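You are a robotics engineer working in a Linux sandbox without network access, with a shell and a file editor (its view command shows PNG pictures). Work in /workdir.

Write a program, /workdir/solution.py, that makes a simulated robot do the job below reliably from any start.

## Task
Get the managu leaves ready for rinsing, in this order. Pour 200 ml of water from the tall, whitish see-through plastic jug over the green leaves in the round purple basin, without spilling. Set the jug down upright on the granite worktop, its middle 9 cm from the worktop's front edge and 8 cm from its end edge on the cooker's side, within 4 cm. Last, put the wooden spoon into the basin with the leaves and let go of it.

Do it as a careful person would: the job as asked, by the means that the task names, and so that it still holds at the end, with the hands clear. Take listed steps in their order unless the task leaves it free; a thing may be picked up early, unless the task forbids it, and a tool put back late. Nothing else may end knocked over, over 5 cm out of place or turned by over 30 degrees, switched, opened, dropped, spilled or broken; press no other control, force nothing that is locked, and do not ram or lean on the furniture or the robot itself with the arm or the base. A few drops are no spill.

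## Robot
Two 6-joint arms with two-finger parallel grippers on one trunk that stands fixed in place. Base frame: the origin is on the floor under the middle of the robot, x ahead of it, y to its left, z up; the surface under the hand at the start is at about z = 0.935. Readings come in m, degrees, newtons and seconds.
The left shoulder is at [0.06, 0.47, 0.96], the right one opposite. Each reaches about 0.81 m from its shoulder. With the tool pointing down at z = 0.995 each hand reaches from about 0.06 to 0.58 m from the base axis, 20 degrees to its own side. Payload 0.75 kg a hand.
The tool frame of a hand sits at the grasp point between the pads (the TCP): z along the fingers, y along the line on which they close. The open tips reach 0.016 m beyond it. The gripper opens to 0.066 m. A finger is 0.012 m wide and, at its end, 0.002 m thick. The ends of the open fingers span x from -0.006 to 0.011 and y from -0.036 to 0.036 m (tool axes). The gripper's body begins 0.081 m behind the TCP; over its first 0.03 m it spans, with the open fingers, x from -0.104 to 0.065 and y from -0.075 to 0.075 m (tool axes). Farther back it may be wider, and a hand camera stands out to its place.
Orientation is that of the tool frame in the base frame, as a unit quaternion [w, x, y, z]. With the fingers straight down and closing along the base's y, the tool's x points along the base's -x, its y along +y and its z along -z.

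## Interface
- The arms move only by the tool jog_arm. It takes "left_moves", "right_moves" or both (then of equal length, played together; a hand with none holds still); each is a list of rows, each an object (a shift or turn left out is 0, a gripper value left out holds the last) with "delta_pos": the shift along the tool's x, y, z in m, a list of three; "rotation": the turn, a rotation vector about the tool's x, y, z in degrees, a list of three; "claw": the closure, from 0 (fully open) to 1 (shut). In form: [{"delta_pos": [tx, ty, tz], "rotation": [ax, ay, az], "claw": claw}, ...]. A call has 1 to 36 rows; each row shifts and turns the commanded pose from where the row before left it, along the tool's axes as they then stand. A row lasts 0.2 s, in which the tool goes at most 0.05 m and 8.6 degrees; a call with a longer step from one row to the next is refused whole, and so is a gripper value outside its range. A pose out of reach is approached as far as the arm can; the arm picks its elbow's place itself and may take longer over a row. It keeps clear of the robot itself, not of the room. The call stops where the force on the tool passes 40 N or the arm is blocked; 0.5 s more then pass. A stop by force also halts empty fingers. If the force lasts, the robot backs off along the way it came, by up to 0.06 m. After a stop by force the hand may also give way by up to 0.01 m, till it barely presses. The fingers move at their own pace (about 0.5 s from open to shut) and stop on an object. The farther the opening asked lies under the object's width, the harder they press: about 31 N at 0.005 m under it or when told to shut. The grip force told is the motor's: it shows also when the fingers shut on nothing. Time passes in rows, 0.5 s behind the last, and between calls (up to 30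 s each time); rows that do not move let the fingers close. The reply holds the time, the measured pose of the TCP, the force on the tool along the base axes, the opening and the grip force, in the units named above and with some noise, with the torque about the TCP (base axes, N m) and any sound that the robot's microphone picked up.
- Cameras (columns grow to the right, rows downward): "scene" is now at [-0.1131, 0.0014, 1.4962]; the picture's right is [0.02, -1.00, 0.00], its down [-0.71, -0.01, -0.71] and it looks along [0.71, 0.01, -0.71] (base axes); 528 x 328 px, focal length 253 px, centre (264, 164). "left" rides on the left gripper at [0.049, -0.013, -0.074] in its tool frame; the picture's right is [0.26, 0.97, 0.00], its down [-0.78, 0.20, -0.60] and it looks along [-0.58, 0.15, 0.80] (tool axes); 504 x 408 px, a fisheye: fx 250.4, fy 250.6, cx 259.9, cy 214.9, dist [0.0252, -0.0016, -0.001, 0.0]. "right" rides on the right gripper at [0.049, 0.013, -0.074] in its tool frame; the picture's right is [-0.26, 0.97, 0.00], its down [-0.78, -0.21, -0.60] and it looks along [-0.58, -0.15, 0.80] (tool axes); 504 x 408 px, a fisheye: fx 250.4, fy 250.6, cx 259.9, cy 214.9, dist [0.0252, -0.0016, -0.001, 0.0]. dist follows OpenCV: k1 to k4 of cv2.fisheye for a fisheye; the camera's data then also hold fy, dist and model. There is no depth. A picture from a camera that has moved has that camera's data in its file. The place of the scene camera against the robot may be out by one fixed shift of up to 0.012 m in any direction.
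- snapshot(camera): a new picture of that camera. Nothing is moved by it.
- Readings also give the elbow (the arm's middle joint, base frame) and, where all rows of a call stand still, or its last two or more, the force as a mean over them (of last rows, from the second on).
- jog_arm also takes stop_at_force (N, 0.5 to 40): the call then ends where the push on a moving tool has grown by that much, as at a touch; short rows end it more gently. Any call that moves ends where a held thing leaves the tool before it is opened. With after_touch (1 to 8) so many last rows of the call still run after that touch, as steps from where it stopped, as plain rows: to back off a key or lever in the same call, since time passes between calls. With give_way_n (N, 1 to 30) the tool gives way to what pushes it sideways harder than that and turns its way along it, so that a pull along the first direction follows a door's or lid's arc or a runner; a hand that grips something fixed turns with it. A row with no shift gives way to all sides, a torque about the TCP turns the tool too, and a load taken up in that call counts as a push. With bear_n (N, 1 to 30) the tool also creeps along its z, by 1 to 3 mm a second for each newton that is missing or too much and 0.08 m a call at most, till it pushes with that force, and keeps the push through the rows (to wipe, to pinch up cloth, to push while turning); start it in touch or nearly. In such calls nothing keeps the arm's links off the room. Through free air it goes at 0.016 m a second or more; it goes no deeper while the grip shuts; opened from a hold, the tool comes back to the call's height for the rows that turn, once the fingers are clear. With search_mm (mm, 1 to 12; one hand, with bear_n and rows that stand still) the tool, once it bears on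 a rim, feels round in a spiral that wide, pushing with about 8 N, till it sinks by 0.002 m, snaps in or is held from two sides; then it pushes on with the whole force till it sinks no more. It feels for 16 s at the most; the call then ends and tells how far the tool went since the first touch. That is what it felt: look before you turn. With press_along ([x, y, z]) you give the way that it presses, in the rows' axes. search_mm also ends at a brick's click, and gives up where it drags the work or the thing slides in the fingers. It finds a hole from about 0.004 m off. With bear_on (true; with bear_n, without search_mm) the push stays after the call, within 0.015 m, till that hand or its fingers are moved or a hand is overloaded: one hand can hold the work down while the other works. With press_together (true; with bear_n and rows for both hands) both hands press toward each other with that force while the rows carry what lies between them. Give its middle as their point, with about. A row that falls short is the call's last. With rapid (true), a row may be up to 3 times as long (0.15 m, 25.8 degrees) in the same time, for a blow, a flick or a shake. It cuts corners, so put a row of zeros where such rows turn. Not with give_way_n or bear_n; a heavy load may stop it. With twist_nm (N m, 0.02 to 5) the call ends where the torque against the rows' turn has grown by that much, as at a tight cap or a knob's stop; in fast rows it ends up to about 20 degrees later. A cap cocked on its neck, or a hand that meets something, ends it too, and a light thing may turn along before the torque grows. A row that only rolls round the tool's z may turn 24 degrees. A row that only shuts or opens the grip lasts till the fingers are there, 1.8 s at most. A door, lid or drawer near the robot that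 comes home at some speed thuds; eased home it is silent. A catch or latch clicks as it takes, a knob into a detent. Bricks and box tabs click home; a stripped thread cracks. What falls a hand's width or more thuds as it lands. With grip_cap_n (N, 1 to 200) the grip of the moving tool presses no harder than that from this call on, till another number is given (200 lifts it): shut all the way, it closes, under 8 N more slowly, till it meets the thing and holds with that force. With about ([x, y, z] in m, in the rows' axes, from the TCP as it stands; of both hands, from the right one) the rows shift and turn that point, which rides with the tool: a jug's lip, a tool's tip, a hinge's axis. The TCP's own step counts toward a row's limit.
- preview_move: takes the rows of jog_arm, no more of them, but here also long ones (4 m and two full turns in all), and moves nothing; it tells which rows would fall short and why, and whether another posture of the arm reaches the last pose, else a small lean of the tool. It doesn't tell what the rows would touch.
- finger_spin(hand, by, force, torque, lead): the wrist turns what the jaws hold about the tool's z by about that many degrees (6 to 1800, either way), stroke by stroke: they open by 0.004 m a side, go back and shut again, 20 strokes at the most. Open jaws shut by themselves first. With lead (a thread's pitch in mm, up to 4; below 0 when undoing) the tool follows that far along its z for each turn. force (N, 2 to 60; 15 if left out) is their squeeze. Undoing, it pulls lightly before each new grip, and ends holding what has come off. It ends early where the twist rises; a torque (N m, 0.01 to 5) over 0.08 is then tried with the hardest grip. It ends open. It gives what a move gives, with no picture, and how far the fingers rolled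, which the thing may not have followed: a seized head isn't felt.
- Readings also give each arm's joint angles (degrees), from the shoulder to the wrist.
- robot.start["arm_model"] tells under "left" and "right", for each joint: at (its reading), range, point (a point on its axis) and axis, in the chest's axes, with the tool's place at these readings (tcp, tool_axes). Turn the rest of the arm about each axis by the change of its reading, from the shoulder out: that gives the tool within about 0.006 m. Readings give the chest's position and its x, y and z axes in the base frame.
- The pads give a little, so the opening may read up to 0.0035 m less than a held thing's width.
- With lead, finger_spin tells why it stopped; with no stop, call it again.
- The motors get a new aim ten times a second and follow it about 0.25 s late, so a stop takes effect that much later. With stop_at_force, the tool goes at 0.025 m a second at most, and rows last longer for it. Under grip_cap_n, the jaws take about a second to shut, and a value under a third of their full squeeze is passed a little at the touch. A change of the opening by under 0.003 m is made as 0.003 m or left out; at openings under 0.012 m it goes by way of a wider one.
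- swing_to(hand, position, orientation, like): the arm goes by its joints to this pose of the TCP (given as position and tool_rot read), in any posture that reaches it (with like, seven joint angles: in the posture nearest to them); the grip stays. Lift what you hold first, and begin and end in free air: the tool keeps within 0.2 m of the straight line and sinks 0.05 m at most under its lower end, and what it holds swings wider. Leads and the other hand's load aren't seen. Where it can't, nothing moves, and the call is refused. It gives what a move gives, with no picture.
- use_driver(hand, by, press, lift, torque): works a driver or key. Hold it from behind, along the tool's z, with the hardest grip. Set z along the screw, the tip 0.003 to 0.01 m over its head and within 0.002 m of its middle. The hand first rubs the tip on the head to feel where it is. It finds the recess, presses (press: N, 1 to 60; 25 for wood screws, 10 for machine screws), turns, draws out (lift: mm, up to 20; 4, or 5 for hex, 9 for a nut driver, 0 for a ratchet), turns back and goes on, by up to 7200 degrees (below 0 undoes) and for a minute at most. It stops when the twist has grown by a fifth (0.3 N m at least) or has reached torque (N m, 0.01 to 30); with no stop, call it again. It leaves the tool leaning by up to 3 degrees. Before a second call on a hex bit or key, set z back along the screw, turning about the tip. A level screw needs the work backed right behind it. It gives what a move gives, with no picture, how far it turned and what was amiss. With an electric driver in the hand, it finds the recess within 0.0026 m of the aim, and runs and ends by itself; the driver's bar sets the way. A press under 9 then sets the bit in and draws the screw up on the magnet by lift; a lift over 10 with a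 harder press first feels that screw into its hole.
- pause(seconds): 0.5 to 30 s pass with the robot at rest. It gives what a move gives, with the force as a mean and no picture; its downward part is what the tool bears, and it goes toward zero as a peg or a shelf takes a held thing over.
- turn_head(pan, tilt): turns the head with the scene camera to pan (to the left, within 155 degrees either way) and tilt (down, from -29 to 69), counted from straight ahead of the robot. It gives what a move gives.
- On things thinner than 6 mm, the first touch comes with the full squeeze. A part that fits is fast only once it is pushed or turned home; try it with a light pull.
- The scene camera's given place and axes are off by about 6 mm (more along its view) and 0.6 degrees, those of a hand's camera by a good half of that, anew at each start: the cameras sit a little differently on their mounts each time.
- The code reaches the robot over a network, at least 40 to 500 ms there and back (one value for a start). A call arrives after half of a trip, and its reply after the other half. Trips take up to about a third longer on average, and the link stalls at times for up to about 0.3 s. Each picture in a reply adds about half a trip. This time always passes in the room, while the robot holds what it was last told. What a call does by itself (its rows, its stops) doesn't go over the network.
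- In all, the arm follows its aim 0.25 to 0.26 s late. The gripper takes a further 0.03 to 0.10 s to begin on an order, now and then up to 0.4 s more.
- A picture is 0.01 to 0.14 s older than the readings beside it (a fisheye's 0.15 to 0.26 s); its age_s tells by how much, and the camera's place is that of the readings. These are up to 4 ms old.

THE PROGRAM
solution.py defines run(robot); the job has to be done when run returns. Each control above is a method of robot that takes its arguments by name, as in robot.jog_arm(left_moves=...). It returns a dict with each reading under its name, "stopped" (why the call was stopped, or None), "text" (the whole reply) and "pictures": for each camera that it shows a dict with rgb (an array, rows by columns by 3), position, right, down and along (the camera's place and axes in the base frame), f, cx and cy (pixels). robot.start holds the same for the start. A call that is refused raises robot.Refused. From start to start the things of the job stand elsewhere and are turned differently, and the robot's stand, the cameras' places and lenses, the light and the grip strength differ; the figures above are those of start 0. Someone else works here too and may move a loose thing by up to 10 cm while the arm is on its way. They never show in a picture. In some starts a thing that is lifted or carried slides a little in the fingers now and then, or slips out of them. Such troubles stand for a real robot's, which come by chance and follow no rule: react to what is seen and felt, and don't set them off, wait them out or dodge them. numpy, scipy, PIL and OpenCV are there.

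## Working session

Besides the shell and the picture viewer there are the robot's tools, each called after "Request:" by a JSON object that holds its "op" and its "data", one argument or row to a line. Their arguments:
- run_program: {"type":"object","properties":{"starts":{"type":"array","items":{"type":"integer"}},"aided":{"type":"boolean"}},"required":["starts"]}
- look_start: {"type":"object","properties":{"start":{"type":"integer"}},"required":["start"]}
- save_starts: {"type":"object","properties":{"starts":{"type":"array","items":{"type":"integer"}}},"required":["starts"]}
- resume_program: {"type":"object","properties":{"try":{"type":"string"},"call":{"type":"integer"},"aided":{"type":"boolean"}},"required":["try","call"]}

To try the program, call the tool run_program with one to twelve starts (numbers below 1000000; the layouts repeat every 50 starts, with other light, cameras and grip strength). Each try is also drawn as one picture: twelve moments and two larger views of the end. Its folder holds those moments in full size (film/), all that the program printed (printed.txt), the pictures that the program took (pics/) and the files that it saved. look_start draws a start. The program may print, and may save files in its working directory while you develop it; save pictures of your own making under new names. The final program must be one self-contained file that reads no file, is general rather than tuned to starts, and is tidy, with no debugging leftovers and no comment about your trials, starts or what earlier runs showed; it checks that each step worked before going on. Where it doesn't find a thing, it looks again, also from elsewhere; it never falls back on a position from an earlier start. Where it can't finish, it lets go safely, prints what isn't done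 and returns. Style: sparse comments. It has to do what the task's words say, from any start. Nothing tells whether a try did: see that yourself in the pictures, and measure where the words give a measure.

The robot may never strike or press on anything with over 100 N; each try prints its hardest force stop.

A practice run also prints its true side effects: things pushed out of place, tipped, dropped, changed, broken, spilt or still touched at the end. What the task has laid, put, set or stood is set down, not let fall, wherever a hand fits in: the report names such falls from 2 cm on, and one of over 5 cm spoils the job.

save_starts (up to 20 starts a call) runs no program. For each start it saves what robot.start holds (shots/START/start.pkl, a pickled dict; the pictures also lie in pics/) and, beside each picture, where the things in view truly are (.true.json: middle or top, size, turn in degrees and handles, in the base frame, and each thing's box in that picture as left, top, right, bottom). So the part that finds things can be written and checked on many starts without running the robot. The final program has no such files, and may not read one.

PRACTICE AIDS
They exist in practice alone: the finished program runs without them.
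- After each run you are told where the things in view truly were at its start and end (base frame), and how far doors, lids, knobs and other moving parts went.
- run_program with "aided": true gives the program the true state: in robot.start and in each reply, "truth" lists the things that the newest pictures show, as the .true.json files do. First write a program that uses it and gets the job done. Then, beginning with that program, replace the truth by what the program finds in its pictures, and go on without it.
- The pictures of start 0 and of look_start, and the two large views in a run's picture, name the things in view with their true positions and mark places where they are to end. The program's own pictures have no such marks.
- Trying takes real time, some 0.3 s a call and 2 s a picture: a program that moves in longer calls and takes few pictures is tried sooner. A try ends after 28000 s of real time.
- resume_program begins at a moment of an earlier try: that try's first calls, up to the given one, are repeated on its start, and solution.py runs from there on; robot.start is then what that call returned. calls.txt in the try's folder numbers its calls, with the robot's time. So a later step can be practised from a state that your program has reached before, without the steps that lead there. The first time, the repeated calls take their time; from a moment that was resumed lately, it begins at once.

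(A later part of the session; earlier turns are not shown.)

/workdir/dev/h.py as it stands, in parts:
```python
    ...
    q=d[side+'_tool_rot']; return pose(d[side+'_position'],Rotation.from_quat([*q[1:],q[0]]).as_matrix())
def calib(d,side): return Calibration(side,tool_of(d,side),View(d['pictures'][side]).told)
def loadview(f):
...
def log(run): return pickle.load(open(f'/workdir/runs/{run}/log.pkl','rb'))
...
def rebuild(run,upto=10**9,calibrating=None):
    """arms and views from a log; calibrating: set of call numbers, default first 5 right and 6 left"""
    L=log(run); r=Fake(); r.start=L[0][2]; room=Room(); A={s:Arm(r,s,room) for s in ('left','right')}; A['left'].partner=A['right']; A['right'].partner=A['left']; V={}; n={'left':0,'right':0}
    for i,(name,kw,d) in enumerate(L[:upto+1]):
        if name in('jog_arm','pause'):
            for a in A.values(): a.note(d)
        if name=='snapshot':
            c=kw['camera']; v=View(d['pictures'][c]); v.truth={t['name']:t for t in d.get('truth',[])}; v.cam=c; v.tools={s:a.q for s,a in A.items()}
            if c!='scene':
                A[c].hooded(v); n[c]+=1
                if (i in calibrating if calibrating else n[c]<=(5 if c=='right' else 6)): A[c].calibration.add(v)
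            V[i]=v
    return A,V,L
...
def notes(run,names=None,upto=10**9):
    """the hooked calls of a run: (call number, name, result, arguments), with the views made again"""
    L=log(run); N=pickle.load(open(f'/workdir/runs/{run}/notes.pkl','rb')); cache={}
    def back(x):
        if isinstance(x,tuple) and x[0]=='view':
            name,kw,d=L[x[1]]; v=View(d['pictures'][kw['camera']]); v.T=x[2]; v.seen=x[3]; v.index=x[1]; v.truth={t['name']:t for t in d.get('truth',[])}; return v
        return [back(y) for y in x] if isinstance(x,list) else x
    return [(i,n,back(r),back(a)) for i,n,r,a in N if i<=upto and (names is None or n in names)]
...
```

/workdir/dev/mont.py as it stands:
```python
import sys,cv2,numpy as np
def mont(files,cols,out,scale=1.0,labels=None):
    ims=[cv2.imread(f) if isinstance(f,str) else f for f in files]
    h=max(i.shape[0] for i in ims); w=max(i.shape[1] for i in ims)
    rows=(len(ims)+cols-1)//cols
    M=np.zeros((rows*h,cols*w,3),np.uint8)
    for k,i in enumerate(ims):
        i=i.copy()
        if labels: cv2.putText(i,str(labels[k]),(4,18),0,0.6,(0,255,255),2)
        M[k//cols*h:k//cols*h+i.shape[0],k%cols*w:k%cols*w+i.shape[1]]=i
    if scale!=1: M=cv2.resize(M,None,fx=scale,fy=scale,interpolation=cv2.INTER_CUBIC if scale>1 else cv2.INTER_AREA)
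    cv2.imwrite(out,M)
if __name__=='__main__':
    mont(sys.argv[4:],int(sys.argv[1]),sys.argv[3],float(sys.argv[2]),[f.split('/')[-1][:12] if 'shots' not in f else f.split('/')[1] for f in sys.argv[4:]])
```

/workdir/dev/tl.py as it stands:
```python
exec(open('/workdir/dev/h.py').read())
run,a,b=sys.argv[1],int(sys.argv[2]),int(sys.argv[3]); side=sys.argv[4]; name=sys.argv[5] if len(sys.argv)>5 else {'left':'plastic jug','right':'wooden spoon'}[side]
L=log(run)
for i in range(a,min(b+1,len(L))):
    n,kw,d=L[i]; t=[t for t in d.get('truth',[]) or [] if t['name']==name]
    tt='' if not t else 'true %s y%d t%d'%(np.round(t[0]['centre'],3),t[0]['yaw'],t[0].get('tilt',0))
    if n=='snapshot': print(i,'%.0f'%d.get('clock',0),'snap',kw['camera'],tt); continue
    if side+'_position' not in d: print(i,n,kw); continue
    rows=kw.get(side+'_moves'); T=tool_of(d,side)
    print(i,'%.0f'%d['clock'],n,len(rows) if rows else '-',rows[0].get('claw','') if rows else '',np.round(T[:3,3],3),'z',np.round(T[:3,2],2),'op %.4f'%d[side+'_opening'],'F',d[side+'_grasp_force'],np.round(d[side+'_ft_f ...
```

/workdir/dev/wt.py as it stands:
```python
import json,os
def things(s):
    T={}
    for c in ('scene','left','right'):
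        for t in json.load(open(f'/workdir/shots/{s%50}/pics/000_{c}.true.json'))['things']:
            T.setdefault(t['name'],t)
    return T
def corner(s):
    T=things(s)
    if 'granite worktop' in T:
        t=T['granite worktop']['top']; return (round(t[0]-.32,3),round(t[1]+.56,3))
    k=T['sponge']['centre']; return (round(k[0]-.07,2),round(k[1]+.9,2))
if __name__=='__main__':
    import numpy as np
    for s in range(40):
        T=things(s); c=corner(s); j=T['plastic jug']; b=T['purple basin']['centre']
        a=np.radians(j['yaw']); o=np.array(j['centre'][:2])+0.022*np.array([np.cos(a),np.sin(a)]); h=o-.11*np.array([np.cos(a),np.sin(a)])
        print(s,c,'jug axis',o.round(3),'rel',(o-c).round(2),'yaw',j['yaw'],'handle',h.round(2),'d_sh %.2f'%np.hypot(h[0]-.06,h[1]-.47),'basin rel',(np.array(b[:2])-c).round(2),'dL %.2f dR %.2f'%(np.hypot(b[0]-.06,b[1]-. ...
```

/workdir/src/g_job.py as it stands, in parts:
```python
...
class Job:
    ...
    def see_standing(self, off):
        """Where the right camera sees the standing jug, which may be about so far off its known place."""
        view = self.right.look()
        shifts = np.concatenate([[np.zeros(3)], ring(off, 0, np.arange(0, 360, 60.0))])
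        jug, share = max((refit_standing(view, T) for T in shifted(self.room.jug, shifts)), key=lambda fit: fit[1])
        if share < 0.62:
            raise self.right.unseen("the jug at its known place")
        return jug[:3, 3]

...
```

Request:
{"op": "run_program", "data": {
  "starts": [17,18,20,21,23,25,28],
  "aided": true
}}

```text
start 17: the program ran to its end; ended at 502 s after 217 calls; force stops 0; side effects: none; picture: runs/033_start17/film.png
truly, at the start (base frame, m): plastic jug middle [0.356, 0.21, 1.041], turned -83.0 degrees; purple basin middle [0.431, -0.098, 0.993], turned 166.0 degrees; wooden spoon middle [0.459, -0.336, 0.943], turned -3.0 degrees; enamel mug middle [0.4, -0.5, 0.975], turned -140.0 degrees; sponge middle [0.36, -0.62, 0.951]; enamel mug middle [0.53, -0.48, 0.975], turned -60.0 degrees; cereal bowl middle [0.41, -0.76, 0.969], turned -180.0 degrees; small burner cap middle [0.451, 0.688, 0.83], turned 180.0 degrees; front right ring knob middle [0.317, 0.64, 0.767], turned to 0.0 degrees (shut 0.0, open 160.0); kettle lid middle [0.681, -0.695, 1.15], turned to -0.0 degrees (shut 0.0, open 82.0)
truly, at the end (base frame, m): plastic jug middle [0.382, 0.205, 1.041], turned -79.0 degrees; purple basin middle [0.431, -0.098, 0.993], turned 166.0 degrees; wooden spoon middle [0.376, -0.103, 1.028], turned -2.0 degrees; enamel mug middle [0.4, -0.5, 0.975], turned -140.0 degrees; sponge middle [0.36, -0.62, 0.951]; enamel mug middle [0.53, -0.48, 0.975], turned -60.0 degrees; cereal bowl middle [0.41, -0.76, 0.969], turned -180.0 degrees; small burner cap middle [0.451, 0.688, 0.83], turned 180.0 degrees; front right ring knob middle [0.317, 0.64, 0.767], turned to 0.0 degrees (shut 0.0, open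 160.0); kettle switch middle [0.583, -0.747, 0.973], turned to 0.0 degrees (shut 0.0, open 14.0); kettle lid middle [0.681, -0.695, 1.15], turned to -0.0 degrees (shut 0.0, open 82.0)
truly, parts that move: front right ring knob turns from 0 (shut) to 160 (open) degrees: 0 at the start, 0 to 0 on the way, 0 at the end; kettle lid turns from 0 (shut) to 82 (open) degrees: -0 at the start, -0 to -0 on the way, -0 at the end; top counter drawer slides from 0 (shut) to 400 (open) mm: 0 at the start, 0 to 0 on the way, 0 at the end; kettle switch turns from 0 (shut) to 14 (open) degrees: 0 at the start, 0 to 0 on the way, 0 at the end; wall cupboard light button slides from 0 (shut) to 2 (open) mm: -0 at the start, -0 to -0 on the way, -0 at the end
[24 54] find_jug (0.3597 0.1917 0.9377 y-82.4 t0.1) need0 true(0.358 0.194 0.935 y-83 t0) water 334
[27 61] look_round corner [0.296 0.282] L [-1.  1. -1.] R [-1.  2.  1.  3.]
Setback: the jug at its known place is not seen.
[62 125] find_jug (0.3589 0.1917 0.9387 y-82.8 t0.2) need0 true(0.358 0.194 0.935 y-83 t0) water 333
[130 252] tip_back full 339 poured 206 64.5:339 68.5:330 69.7:341 69.7:344 71.8:336 73.9:297 75.6:248 76.9:202 78.2:164 78.4:164 79.6:130 79.5:135
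[150 294] find_jug (0.3870 0.1874 0.9376 y-78.7 t0.1) need0 true(0.385 0.189 0.935 y-79 t0) water None
[164 333] plan_spoon r (a-0.01 l10 r0 f1) None
[178 392] STOPPED stopped in row 7 (right hand): the held thing left the tool; the commanded pose is now the measured one
Setback: the right hand was stopped: stopped in row 7 (right hand): the held thing left the tool; the commanded pose is now the measured one.
[195 431] find_spoon (0.4332 -0.3408 0.9410 y-2.7 t0.0) off [ 7.  3. -2.] tilt 0
[195 431] plan_spoon r (a-0.01 l20 r0 f0) None
[214 500] lay_spoon b0 roll 0
[217 501] wood_in_basin 27.0 cm2
Done: about 206 ml poured, the jug at its place, the spoon in the basin.
[217 501] end cpu 103.874

start 18: the program ran to its end; ended at 312 s after 164 calls; force stops 0; side effects: none; picture: runs/033_start18/film.png
truly, at the start (base frame, m): plastic jug middle [0.427, 0.291, 1.041], turned -172.0 degrees; purple basin middle [0.424, 0.047, 0.993], turned -180.0 degrees; granite worktop top [0.56, -0.18, 0.935], turned -180.0 degrees; wooden spoon middle [0.36, -0.21, 0.943], turned 174.0 degrees; enamel mug middle [0.35, -0.4, 0.975], turned -140.0 degrees; sponge middle [0.31, -0.52, 0.951]; enamel mug middle [0.48, -0.38, 0.975], turned -60.0 degrees; cereal bowl middle [0.36, -0.66, 0.969], turned -180.0 degrees; kettle switch middle [0.533, -0.647, 0.973], turned to 0.0 degrees (shut 0.0, open 14.0); kettle lid middle [0.631, -0.595, 1.15], turned to -0.0 degrees (shut 0.0, open 82.0); kettle middle [0.63, -0.623, 1.049], turned -90.0 degrees; kettle base middle [0.63, -0.592, 0.946], turned -90.0 degrees; top counter drawer middle [0.487, -0.472, 0.765], slid to 0.0 (shut 0.0, open 0.4)
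truly, at the end (base frame, m): plastic jug middle [0.332, 0.306, 1.041], turned -70.0 degrees; purple basin middle [0.424, 0.047, 0.993], turned -180.0 degrees; granite worktop top [0.56, -0.18, 0.935], turned -180.0 degrees; wooden spoon middle [0.443, 0.019, 1.02], turned 119.0 degrees; enamel mug middle [0.35, -0.4, 0.975], turned -140.0 degrees; sponge middle [0.31, -0.52, 0.951]; enamel mug middle [0.48, -0.38, 0.975], turned -60.0 degrees; cereal bowl middle [0.36, -0.66, 0.969], turned -180.0 degrees; kettle switch middle [0.533, -0.647, 0.973], turned to 0.0 degrees (shut 0.0, open 14.0); kettle lid middle [0.631, -0.595, 1.15], turned to -0.0 degrees (shut 0.0, open 82.0); kettle middle [0.63, -0.623, 1.049], turned -90.0 degrees; kettle base middle [0.63, -0.592, 0.946], turned -90.0 degrees; top counter drawer middle [0.487, -0.472, 0.765], slid to 0.0 (shut 0.0, open 0.4)
truly, parts that move: kettle switch turns from 0 (shut) to 14 (open) degrees: 0 at the start, 0 to 0 on the way, 0 at the end; kettle lid turns from 0 (shut) to 82 (open) degrees: -0 at the start, -0 to -0 on the way, -0 at the end; top counter drawer slides from 0 (shut) to 400 (open) mm: 0 at the start, 0 to 0 on the way, 0 at the end; wall cupboard light button slides from 0 (shut) to 2 (open) mm: -0 at the start, -0 to -0 on the way, -0 at the end
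[24 47] find_jug (0.4055 0.2896 0.9427 y-171.4 t0.3) need0 true(0.411 0.289 0.935 y-172 t0) water 289
[27 54] look_round corner [0.24  0.384] L [1. 1. 1.] R [-1.  2. -0. -4.]
[55 92] plan_carry 1.00 top 0.06 roll 7
[100 175] read_water low share 0.62 V 85
[102 180] tip_back full 283 poured 202 66.0:266 70.2:290 72.9:287 72.0:291 72.7:273 75.2:264 77.6:226 79.0:182 80.0:146 82.2:92 81.8:92 82.6:85 82.5:77
[122 215] find_jug None
[126 225] find_jug (0.3341 0.2891 0.9407 y-70.5 t0.2) need0 true(0.338 0.290 0.935 y-70 t0) water 89
[140 254] plan_spoon r (a-0.01 l20 r0 f1) None
[161 311] lay_spoon b120 roll -30
[164 312] wood_in_basin 53.5 cm2
Done: about 202 ml poured, the jug at its place, the spoon in the basin.
[164 312] end cpu 57.778

start 20: the program ran to its end; ended at 725 s after 301 calls; force stops 1, the hardest at 40 N; side effects: none; picture: runs/033_start20/film.png
truly, at the start (base frame, m): plastic jug middle [0.549, 0.243, 1.041], turned 168.0 degrees; purple basin middle [0.552, -0.02, 0.993], turned -170.0 degrees; granite worktop top [0.76, -0.23, 0.935], turned -180.0 degrees; wooden spoon middle [0.602, -0.276, 0.943], turned -175.0 degrees; sponge middle [0.51, -0.57, 0.951]; enamel mug middle [0.55, -0.45, 0.975], turned -140.0 degrees; cereal bowl middle [0.56, -0.71, 0.969], turned -180.0 degrees; enamel mug middle [0.68, -0.43, 0.975], turned -60.0 degrees
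truly, at the end (base frame, m): plastic jug middle [0.516, 0.261, 1.041], turned -79.0 degrees; purple basin middle [0.552, -0.02, 0.993], turned -170.0 degrees; granite worktop top [0.76, -0.23, 0.935], turned -180.0 degrees; wooden spoon middle [0.507, -0.055, 1.027], turned 35.0 degrees; sponge middle [0.51, -0.57, 0.951]; enamel mug middle [0.55, -0.45, 0.975], turned -140.0 degrees; cereal bowl middle [0.56, -0.71, 0.969], turned -180.0 degrees; enamel mug middle [0.68, -0.43, 0.975], turned -60.0 degrees
truly, parts that move: wall cupboard light button slides from 0 (shut) to 2 (open) mm: -0 at the start, -0 to -0 on the way, -0 at the end; top counter drawer slides from 0 (shut) to 400 (open) mm: 0 at the start, 0 to 0 on the way, 0 at the end; kettle lid turns from 0 (shut) to 82 (open) degrees: -0 at the start, -0 to -0 on the way, -0 at the end; kettle switch turns from 0 (shut) to 14 (open) degrees: 0 at the start, 0 to 0 on the way, 0 at the end
[28 66] find_jug (0.5294 0.2483 0.9398 y168.1 t0.3) need0 true(0.533 0.246 0.935 y168 t0) water 289
[31 73] look_round corner [0.426 0.334] L [-0. -2. -3.] R [-0.  1. -0. -1.]
[33 73] plan_turn 0.63 (0.5227 0.2511 0.9600 y-171.9 t0.0)
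[76 167] find_jug (0.5298 0.2429 0.9393 y-176.5 t0.1) need0 true(0.532 0.242 0.935 y-177 t0) water 286
[107 211] plan_carry 0.87 top 0.04 roll 23
[108 213] STOPPED stopped in row 5 (left hand): the force on the tool passed its limit at 40 N (the readings are from after the stop); the commanded pose is now the measured one
Setback: the left hand was stopped: stopped in row 5 (left hand): the force on the tool passed its limit at 40 N (the readings are from after the stop); the commanded pose is now the measured one.
[110 217] tip_back full None poured 0 
[112 220] plan_carry 1.00 top 0.09 roll 18
[156 321] tip_back full 275 poured 197 64.7:281 68.9:274 71.5:273 72.0:274 74.5:265 75.7:235 77.2:195 80.1:136 80.9:95 80.8:95 81.3:80 81.3:77
[176 365] find_jug (0.5180 0.2441 0.9396 y-79.4 t0.1) need0 true(0.519 0.245 0.935 y-79 t0) water None
[190 405] plan_spoon r (a-0.05 l-20 r0 f1) (0.5260 -0.3033 0.9410 y-15.0 t0.0)
Setback: the spoon is not where it was.
[212 473] plan_spoon r (a0.03 l0 r14 f1) (0.5260 -0.2546 0.9410 y-15.0 t0.0)
[234 543] lay_spoon b-15 roll 0
[249 576] plan_spoon r (a-0.05 l40 r0 f0) None
[261 616] STOPPED stopped in row 7 (right hand): the held thing left the tool; the commanded pose is now the measured one
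Setback: the right hand was stopped: stopped in row 7 (right hand): the held thing left the tool; the commanded pose is now the measured one.
[278 658] plan_spoon r (a-0.05 l40 r0 f0) None
[298 722] lay_spoon b36 roll 0
[301 723] wood_in_basin 39.8 cm2
Done: about 197 ml poured, the jug at its place, the spoon in the basin.
[301 723] end cpu 144.240

start 21: the program ran to its end; ended at 413 s after 183 calls; force stops 0; side effects: none; picture: runs/033_start21/film.png
truly, at the start (base frame, m): plastic jug middle [0.556, 0.266, 1.041], turned -169.0 degrees; purple basin middle [0.402, -0.022, 0.993], turned -170.0 degrees; granite worktop top [0.61, -0.23, 0.935], turned -180.0 degrees; wooden spoon middle [0.51, -0.293, 0.943], turned -4.0 degrees; enamel mug middle [0.4, -0.45, 0.975], turned -140.0 degrees; sponge middle [0.36, -0.57, 0.951]; enamel mug middle [0.53, -0.43, 0.975], turned -60.0 degrees; cereal bowl middle [0.41, -0.71, 0.969], turned -180.0 degrees; kettle switch middle [0.583, -0.697, 0.973], turned to 0.0 degrees (shut 0.0, open 14.0); kettle lid middle [0.681, -0.645, 1.15], turned to -0.0 degrees (shut 0.0, open 82.0); small burner cap middle [0.451, 0.738, 0.83], turned 180.0 degrees
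truly, at the end (base frame, m): plastic jug middle [0.381, 0.256, 1.041], turned -89.0 degrees; purple basin middle [0.402, -0.022, 0.993], turned -170.0 degrees; granite worktop top [0.61, -0.23, 0.935], turned -180.0 degrees; wooden spoon middle [0.352, -0.022, 1.026], turned -1.0 degrees; enamel mug middle [0.4, -0.45, 0.975], turned -140.0 degrees; sponge middle [0.36, -0.57, 0.951]; enamel mug middle [0.53, -0.43, 0.975], turned -60.0 degrees; cereal bowl middle [0.41, -0.71, 0.969], turned -180.0 degrees; kettle switch middle [0.583, -0.697, 0.973], turned to 0.0 degrees (shut 0.0, open 14.0); kettle lid middle [0.681, -0.645, 1.15], turned to -0.0 degrees (shut 0.0, open 82.0); small burner cap middle [0.451, 0.738, 0.83], turned 180.0 degrees; front right ring knob middle [0.317, 0.69, 0.767], turned to 0.0 degrees (shut 0.0, open 160.0)
truly, parts that move: kettle switch turns from 0 (shut) to 14 (open) degrees: 0 at the start, 0 to 0 on the way, 0 at the end; kettle lid turns from 0 (shut) to 82 (open) degrees: -0 at the start, -0 to -0 on the way, -0 at the end; top counter drawer slides from 0 (shut) to 400 (open) mm: 0 at the start, 0 to 0 on the way, 0 at the end; front right ring knob turns from 0 (shut) to 160 (open) degrees: 0 at the start, 0 to 0 on the way, 0 at the end
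[24 52] find_jug (0.5375 0.2620 0.9381 y-169.6 t0.1) need0 true(0.540 0.263 0.935 y-169 t0) water 299
[27 60] look_round corner [0.29  0.332] L [ 3.  2. -4.] R [-1.  3. -0. -3.]
[59 106] plan_carry 1.00 top 0.03 roll 12
[106 203] tip_back full 279 poured 202 64.4:287 68.1:283 71.0:280 71.9:267 74.2:274 75.7:249 77.0:217 79.0:163 80.4:122 81.5:95 81.6:98 82.4:78 82.6:77
[126 242] find_jug (0.3784 0.2391 0.9389 y-90.0 t0.2) need0 true(0.381 0.239 0.935 y-89 t0) water None
[140 279] plan_spoon r (a-0.05 l10 r0 f1) None
Setback: the spoon is not where it was.
[160 344] plan_spoon r (a0.01 l20 r0 f0) None
[180 411] lay_spoon b0 roll 15
[183 412] wood_in_basin 27.2 cm2
Done: about 202 ml poured, the jug at its place, the spoon in the basin.
[183 412] end cpu 90.163

start 23: the program ran to its end; ended at 419 s after 184 calls; force stops 0; side effects: none; picture: runs/033_start23/film.png
truly, at the start (base frame, m): plastic jug middle [0.408, 0.189, 1.041], turned 20.0 degrees; purple basin middle [0.474, -0.053, 0.993], turned -180.0 degrees; granite worktop top [0.61, -0.28, 0.935], turned -180.0 degrees; wooden spoon middle [0.441, -0.257, 0.943], turned -14.0 degrees; enamel mug middle [0.4, -0.5, 0.975], turned -140.0 degrees; sponge middle [0.36, -0.62, 0.951]; enamel mug middle [0.53, -0.48, 0.975], turned -60.0 degrees; cereal bowl middle [0.41, -0.76, 0.969], turned -180.0 degrees; small burner cap middle [0.451, 0.688, 0.83], turned 180.0 degrees; front right ring knob middle [0.317, 0.64, 0.767], turned to 0.0 degrees (shut 0.0, open 160.0); kettle switch middle [0.583, -0.747, 0.973], turned to 0.0 degrees (shut 0.0, open 14.0); kettle lid middle [0.681, -0.695, 1.15], turned to -0.0 degrees (shut 0.0, open 82.0)
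truly, at the end (base frame, m): plastic jug middle [0.392, 0.208, 1.041], turned -101.0 degrees; purple basin middle [0.474, -0.053, 0.993], turned -180.0 degrees; granite worktop top [0.61, -0.28, 0.935], turned -180.0 degrees; wooden spoon middle [0.439, -0.064, 1.022], turned 11.0 degrees; enamel mug middle [0.4, -0.5, 0.975], turned -140.0 degrees; sponge middle [0.36, -0.62, 0.951]; enamel mug middle [0.53, -0.48, 0.975], turned -60.0 degrees; cereal bowl middle [0.41, -0.76, 0.969], turned -180.0 degrees; small burner cap middle [0.451, 0.688, 0.83], turned 180.0 degrees; front right ring knob middle [0.317, 0.64, 0.767], turned to 0.0 degrees (shut 0.0, open 160.0); kettle switch middle [0.583, -0.747, 0.973], turned to 0.0 degrees (shut 0.0, open 14.0); kettle lid middle [0.681, -0.695, 1.15], turned to -0.0 degrees (shut 0.0, open 82.0)
truly, parts that move: front right ring knob turns from 0 (shut) to 160 (open) degrees: 0 at the start, 0 to 0 on the way, 0 at the end; kettle switch turns from 0 (shut) to 14 (open) degrees: 0 at the start, 0 to 0 on the way, 0 at the end; kettle lid turns from 0 (shut) to 82 (open) degrees: -0 at the start, -0 to -0 on the way, -0 at the end; top counter drawer slides from 0 (shut) to 400 (open) mm: 0 at the start, 0 to 0 on the way, 0 at the end
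[24 55] find_jug (0.4284 0.1949 0.9358 y20.2 t0.1) need0 true(0.424 0.195 0.935 y20 t0) water 333
[27 62] look_round corner [0.302 0.284] L [-2. -0. -0.] R [ 0. -3. -0.  1.]
[29 62] plan_turn 0.82 (0.4284 0.1949 0.9600 y-49.8 t0.0)
[55 119] find_jug (0.4353 0.1972 0.9379 y-45.8 t0.3) need0 true(0.434 0.198 0.935 y-46 t0) water None
[126 261] tip_back full 318 poured 204 66.1:311 69.2:319 71.0:315 70.1:327 72.4:313 73.3:305 75.0:271 76.1:228 77.9:175 79.6:137 79.8:135 80.3:115 80.3:113
[148 314] find_jug (0.3902 0.1903 0.9374 y-101.4 t0.2) need0 true(0.389 0.192 0.935 y-101 t0) water None
[162 353] plan_spoon r (a-0.11 l30 r0 f0) None
[181 416] lay_spoon b12 roll 0
[184 417] wood_in_basin 36.3 cm2
Done: about 204 ml poured, the jug at its place, the spoon in the basin.
[184 417] end cpu 67.517

start 25: the program ran to its end; ended at 310 s after 154 calls; force stops 0; side effects: none; picture: runs/033_start25/film.png
truly, at the start (base frame, m): plastic jug middle [0.47, 0.288, 1.041], turned -53.0 degrees; purple basin middle [0.408, 0.006, 0.993], turned 80.0 degrees; granite worktop top [0.61, -0.18, 0.935], turned -180.0 degrees; wooden spoon middle [0.543, -0.24, 0.943], turned -8.0 degrees; sponge middle [0.36, -0.52, 0.951]; enamel mug middle [0.4, -0.4, 0.975], turned -140.0 degrees; cereal bowl middle [0.41, -0.66, 0.969], turned -180.0 degrees; enamel mug middle [0.53, -0.38, 0.975], turned -60.0 degrees; kettle switch middle [0.583, -0.647, 0.973], turned to 0.0 degrees (shut 0.0, open 14.0); kettle lid middle [0.681, -0.595, 1.15], turned to -0.0 degrees (shut 0.0, open 82.0); kettle middle [0.68, -0.623, 1.049], turned -90.0 degrees
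truly, at the end (base frame, m): plastic jug middle [0.382, 0.311, 1.041], turned -70.0 degrees; purple basin middle [0.408, 0.006, 0.993], turned 80.0 degrees; granite worktop top [0.61, -0.18, 0.935], turned -180.0 degrees; wooden spoon middle [0.354, -0.006, 1.027], turned 12.0 degrees; sponge middle [0.36, -0.52, 0.951]; enamel mug middle [0.4, -0.4, 0.975], turned -140.0 degrees; cereal bowl middle [0.41, -0.66, 0.969], turned -180.0 degrees; enamel mug middle [0.53, -0.38, 0.975], turned -60.0 degrees; kettle lid middle [0.681, -0.595, 1.15], turned to -0.0 degrees (shut 0.0, open 82.0); kettle middle [0.68, -0.623, 1.049], turned -90.0 degrees
truly, parts that move: kettle switch turns from 0 (shut) to 14 (open) degrees: 0 at the start, 0 to 0 on the way, 0 at the end; kettle lid turns from 0 (shut) to 82 (open) degrees: -0 at the start, -0 to -0 on the way, -0 at the end; top counter drawer slides from 0 (shut) to 400 (open) mm: 0 at the start, 0 to 0 on the way, 0 at the end
[24 50] find_jug (0.4797 0.2738 0.9398 y-53.4 t0.3) need0 true(0.480 0.275 0.935 y-53 t0) water 283
[27 57] look_round corner [0.294 0.384] L [-2. -3. -1.] R [ 1. -2.  2. -1.]
[96 170] tip_back full 268 poured 201 65.0:274 69.3:269 72.2:263 71.9:265 74.3:252 75.7:237 77.3:199 79.1:151 80.7:108 81.8:82 82.1:82 83.0:67 83.0:67
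[116 210] find_jug (0.3876 0.2940 0.9382 y-70.0 t0.1) need0 true(0.388 0.295 0.935 y-70 t0) water None
[130 243] plan_spoon r (a-0.01 l20 r0 f0) None
[151 308] lay_spoon b12 roll 15
[154 309] wood_in_basin 28.8 cm2
Done: about 201 ml poured, the jug at its place, the spoon in the basin.
[154 309] end cpu 57.610

start 28: the program ran to its end; ended at 334 s after 191 calls; force stops 0; side effects: none; picture: runs/033_start28/film.png
truly, at the start (base frame, m): plastic jug middle [0.575, 0.256, 1.041], turned 17.0 degrees; purple basin middle [0.467, -0.013, 0.993], turned 93.0 degrees; granite worktop top [0.66, -0.23, 0.935], turned -180.0 degrees; wooden spoon middle [0.47, -0.275, 0.943], turned -170.0 degrees; enamel mug middle [0.45, -0.45, 0.975], turned -140.0 degrees; sponge middle [0.41, -0.57, 0.951]; enamel mug middle [0.58, -0.43, 0.975], turned -60.0 degrees; cereal bowl middle [0.46, -0.71, 0.969], turned -180.0 degrees; kettle switch middle [0.633, -0.697, 0.973], turned to 0.0 degrees (shut 0.0, open 14.0)
truly, at the end (base frame, m): plastic jug middle [0.434, 0.263, 1.041], turned -89.0 degrees; purple basin middle [0.467, -0.013, 0.993], turned 93.0 degrees; granite worktop top [0.66, -0.23, 0.935], turned -180.0 degrees; wooden spoon middle [0.492, -0.025, 1.018], turned 144.0 degrees; enamel mug middle [0.45, -0.45, 0.975], turned -140.0 degrees; sponge middle [0.41, -0.57, 0.951]; enamel mug middle [0.58, -0.43, 0.975], turned -60.0 degrees; cereal bowl middle [0.46, -0.71, 0.969], turned -180.0 degrees; kettle switch middle [0.633, -0.697, 0.973], turned to 0.0 degrees (shut 0.0, open 14.0); front right ring knob middle [0.367, 0.69, 0.767], turned to 0.0 degrees (shut 0.0, open 160.0)
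truly, parts that move: kettle switch turns from 0 (shut) to 14 (open) degrees: 0 at the start, 0 to 0 on the way, 0 at the end; top counter drawer slides from 0 (shut) to 400 (open) mm: 0 at the start, 0 to 0 on the way, 0 at the end; kettle lid turns from 0 (shut) to 82 (open) degrees: -0 at the start, -0 to -0 on the way, -0 at the end; wall cupboard light button slides from 0 (shut) to 2 (open) mm: -0 at the start, -0 to -0 on the way, -0 at the end; front right ring knob turns from 0 (shut) to 160 (open) degrees: 0 at the start, 0 to 0 on the way, 0 at the end
[24 46] find_jug (0.5935 0.2638 0.9379 y17.9 t0.2) need0 true(0.591 0.261 0.935 y17 t0) water 307
[25 46] see_standing align [-12.  -4.]
[27 52] look_round corner [0.348 0.338] L [-2. -1.  3.] R [-1.  2.  0.  3.]
[29 52] plan_turn 0.79 (0.5580 0.2580 0.9600 y-32.1 t0.0)
[56 98] find_jug (0.5585 0.2569 0.9376 y-32.5 t0.2) need0 true(0.557 0.255 0.935 y-33 t0) water None
[131 208] tip_back full 296 poured 199 65.5:299 69.0:296 70.6:293 71.4:297 73.2:287 74.6:262 76.3:223 78.5:158 80.3:129 81.1:97 81.3:97
[152 245] find_jug (0.4361 0.2467 0.9372 y-89.3 t0.1) need0 true(0.434 0.246 0.935 y-89 t0) water None
[166 277] find_spoon (0.4779 -0.2713 0.9410 y-169.3 t0.0) off [-8. -2. -2.] tilt 0
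[166 277] plan_spoon r (a-0.03 l10 r0 f1) None
[188 333] lay_spoon b144 roll -30
[191 334] wood_in_basin 45.6 cm2
Done: about 199 ml poured, the jug at its place, the spoon in the basin.
[191 334] end cpu 62.805
```

```bash
cd /workdir && python3 dev/tl.py 033_start20 103 113 left | cut -c1-210; cat > /tmp/a.py <<'E'
exec(open('/workdir/dev/h.py').read())
ims=[]
N=notes('033_start17',['see_standing','fit_standing'],55)
L=log('033_start17')
idx=[i for i in range(28,56) if L[i][0]=='snapshot' and L[i][1]['camera']=='right']; print(idx,[(i,n) for i,n,r,a in N if n=='see_standing'])
last=[i for i,n,r,a in N if n=='see_standing'][-1]; bad=[i for i in idx if i>last][0]
for i in (last,bad):
    im=L[i][2]['pictures']['right']['rgb'][...,::-1].copy(); cv2.putText(im,'17:%d'%i,(5,25),0,.8,(0,0,255),2); ims.append(im)
del L,N
L=log('033_start18')
im=L[122][2]['pictures']['left']['rgb'][...,::-1].copy(); cv2.putText(im,'18:122',(5,25),0,.8,(0,0,255),2); ims.append(im)
cv2.imwrite('/tmp/m.png',np.hstack(ims))
E
python3 /tmp/a.py
```

```text
103 203 jog_arm 3 1.0 [0.635 0.246 1.107] z [ 0.03 -1.    0.  ] op 0.0153 F 33.0 [-8. -0.  1.]   true [0.553 0.243 1.042] y-177 t1
104 206 jog_arm 12  [0.635 0.245 1.14 ] z [ 0.03 -1.   -0.01] op 0.0153 F 33.0 [-33.   2. -10.]   true [0.555 0.244 1.075] y-177 t3
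105 0 snap right true [0.555 0.244 1.075] y-177 t3
106 0 snap scene true [0.555 0.244 1.075] y-177 t3
107 211 jog_arm -  [0.636 0.245 1.14 ] z [ 0.03 -1.   -0.01] op 0.0153 F 33.1 [-22.   2.  -8.]   true [0.555 0.244 1.074] y-177 t3
108 213 jog_arm 30  [0.643 0.248 1.11 ] z [ 0.07 -1.   -0.03] op 0.0153 F 33.4 [-34.   1. -10.] stopped in row 5 (left hand): the force on the tool passed i  true [0.561 0.246 1.045] y-174 t3
109 215 jog_arm 3 1.0 [0.642 0.248 1.11 ] z [ 0.07 -1.   -0.03] op 0.0153 F 33.0 [-31.   1.  -8.]   true [0.561 0.246 1.045] y-175 t3
110 217 jog_arm 6  [0.642 0.248 1.11 ] z [ 0.07 -1.   -0.03] op 0.0153 F 32.3 [-26.   1.  -7.]   true [0.561 0.246 1.045] y-175 t3
111 0 snap scene true [0.561 0.246 1.045] y-175 t3
112 220 jog_arm -  [0.642 0.248 1.11 ] z [ 0.07 -1.   -0.03] op 0.0153 F 33.1 [-22.   2.  -5.]   true [0.561 0.245 1.045] y-175 t3
113 227 jog_arm 29  [0.585 0.318 1.161] z [ 0.87 -0.32 -0.38] op 0.0143 F 33.1 [21. -3.  2.]   true [0.549 0.243 1.104] y-103 t13
[28, 32, 34, 36, 38, 40, 42, 44, 46, 50] [(25, 'see_standing'), (32, 'see_standing'), (34, 'see_standing'), (36, 'see_standing'), (38, 'see_standing'), (40, 'see_standing'), (42, 'see_standing'), (44, 'see_standing'), (46, 'see_standing')]
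```

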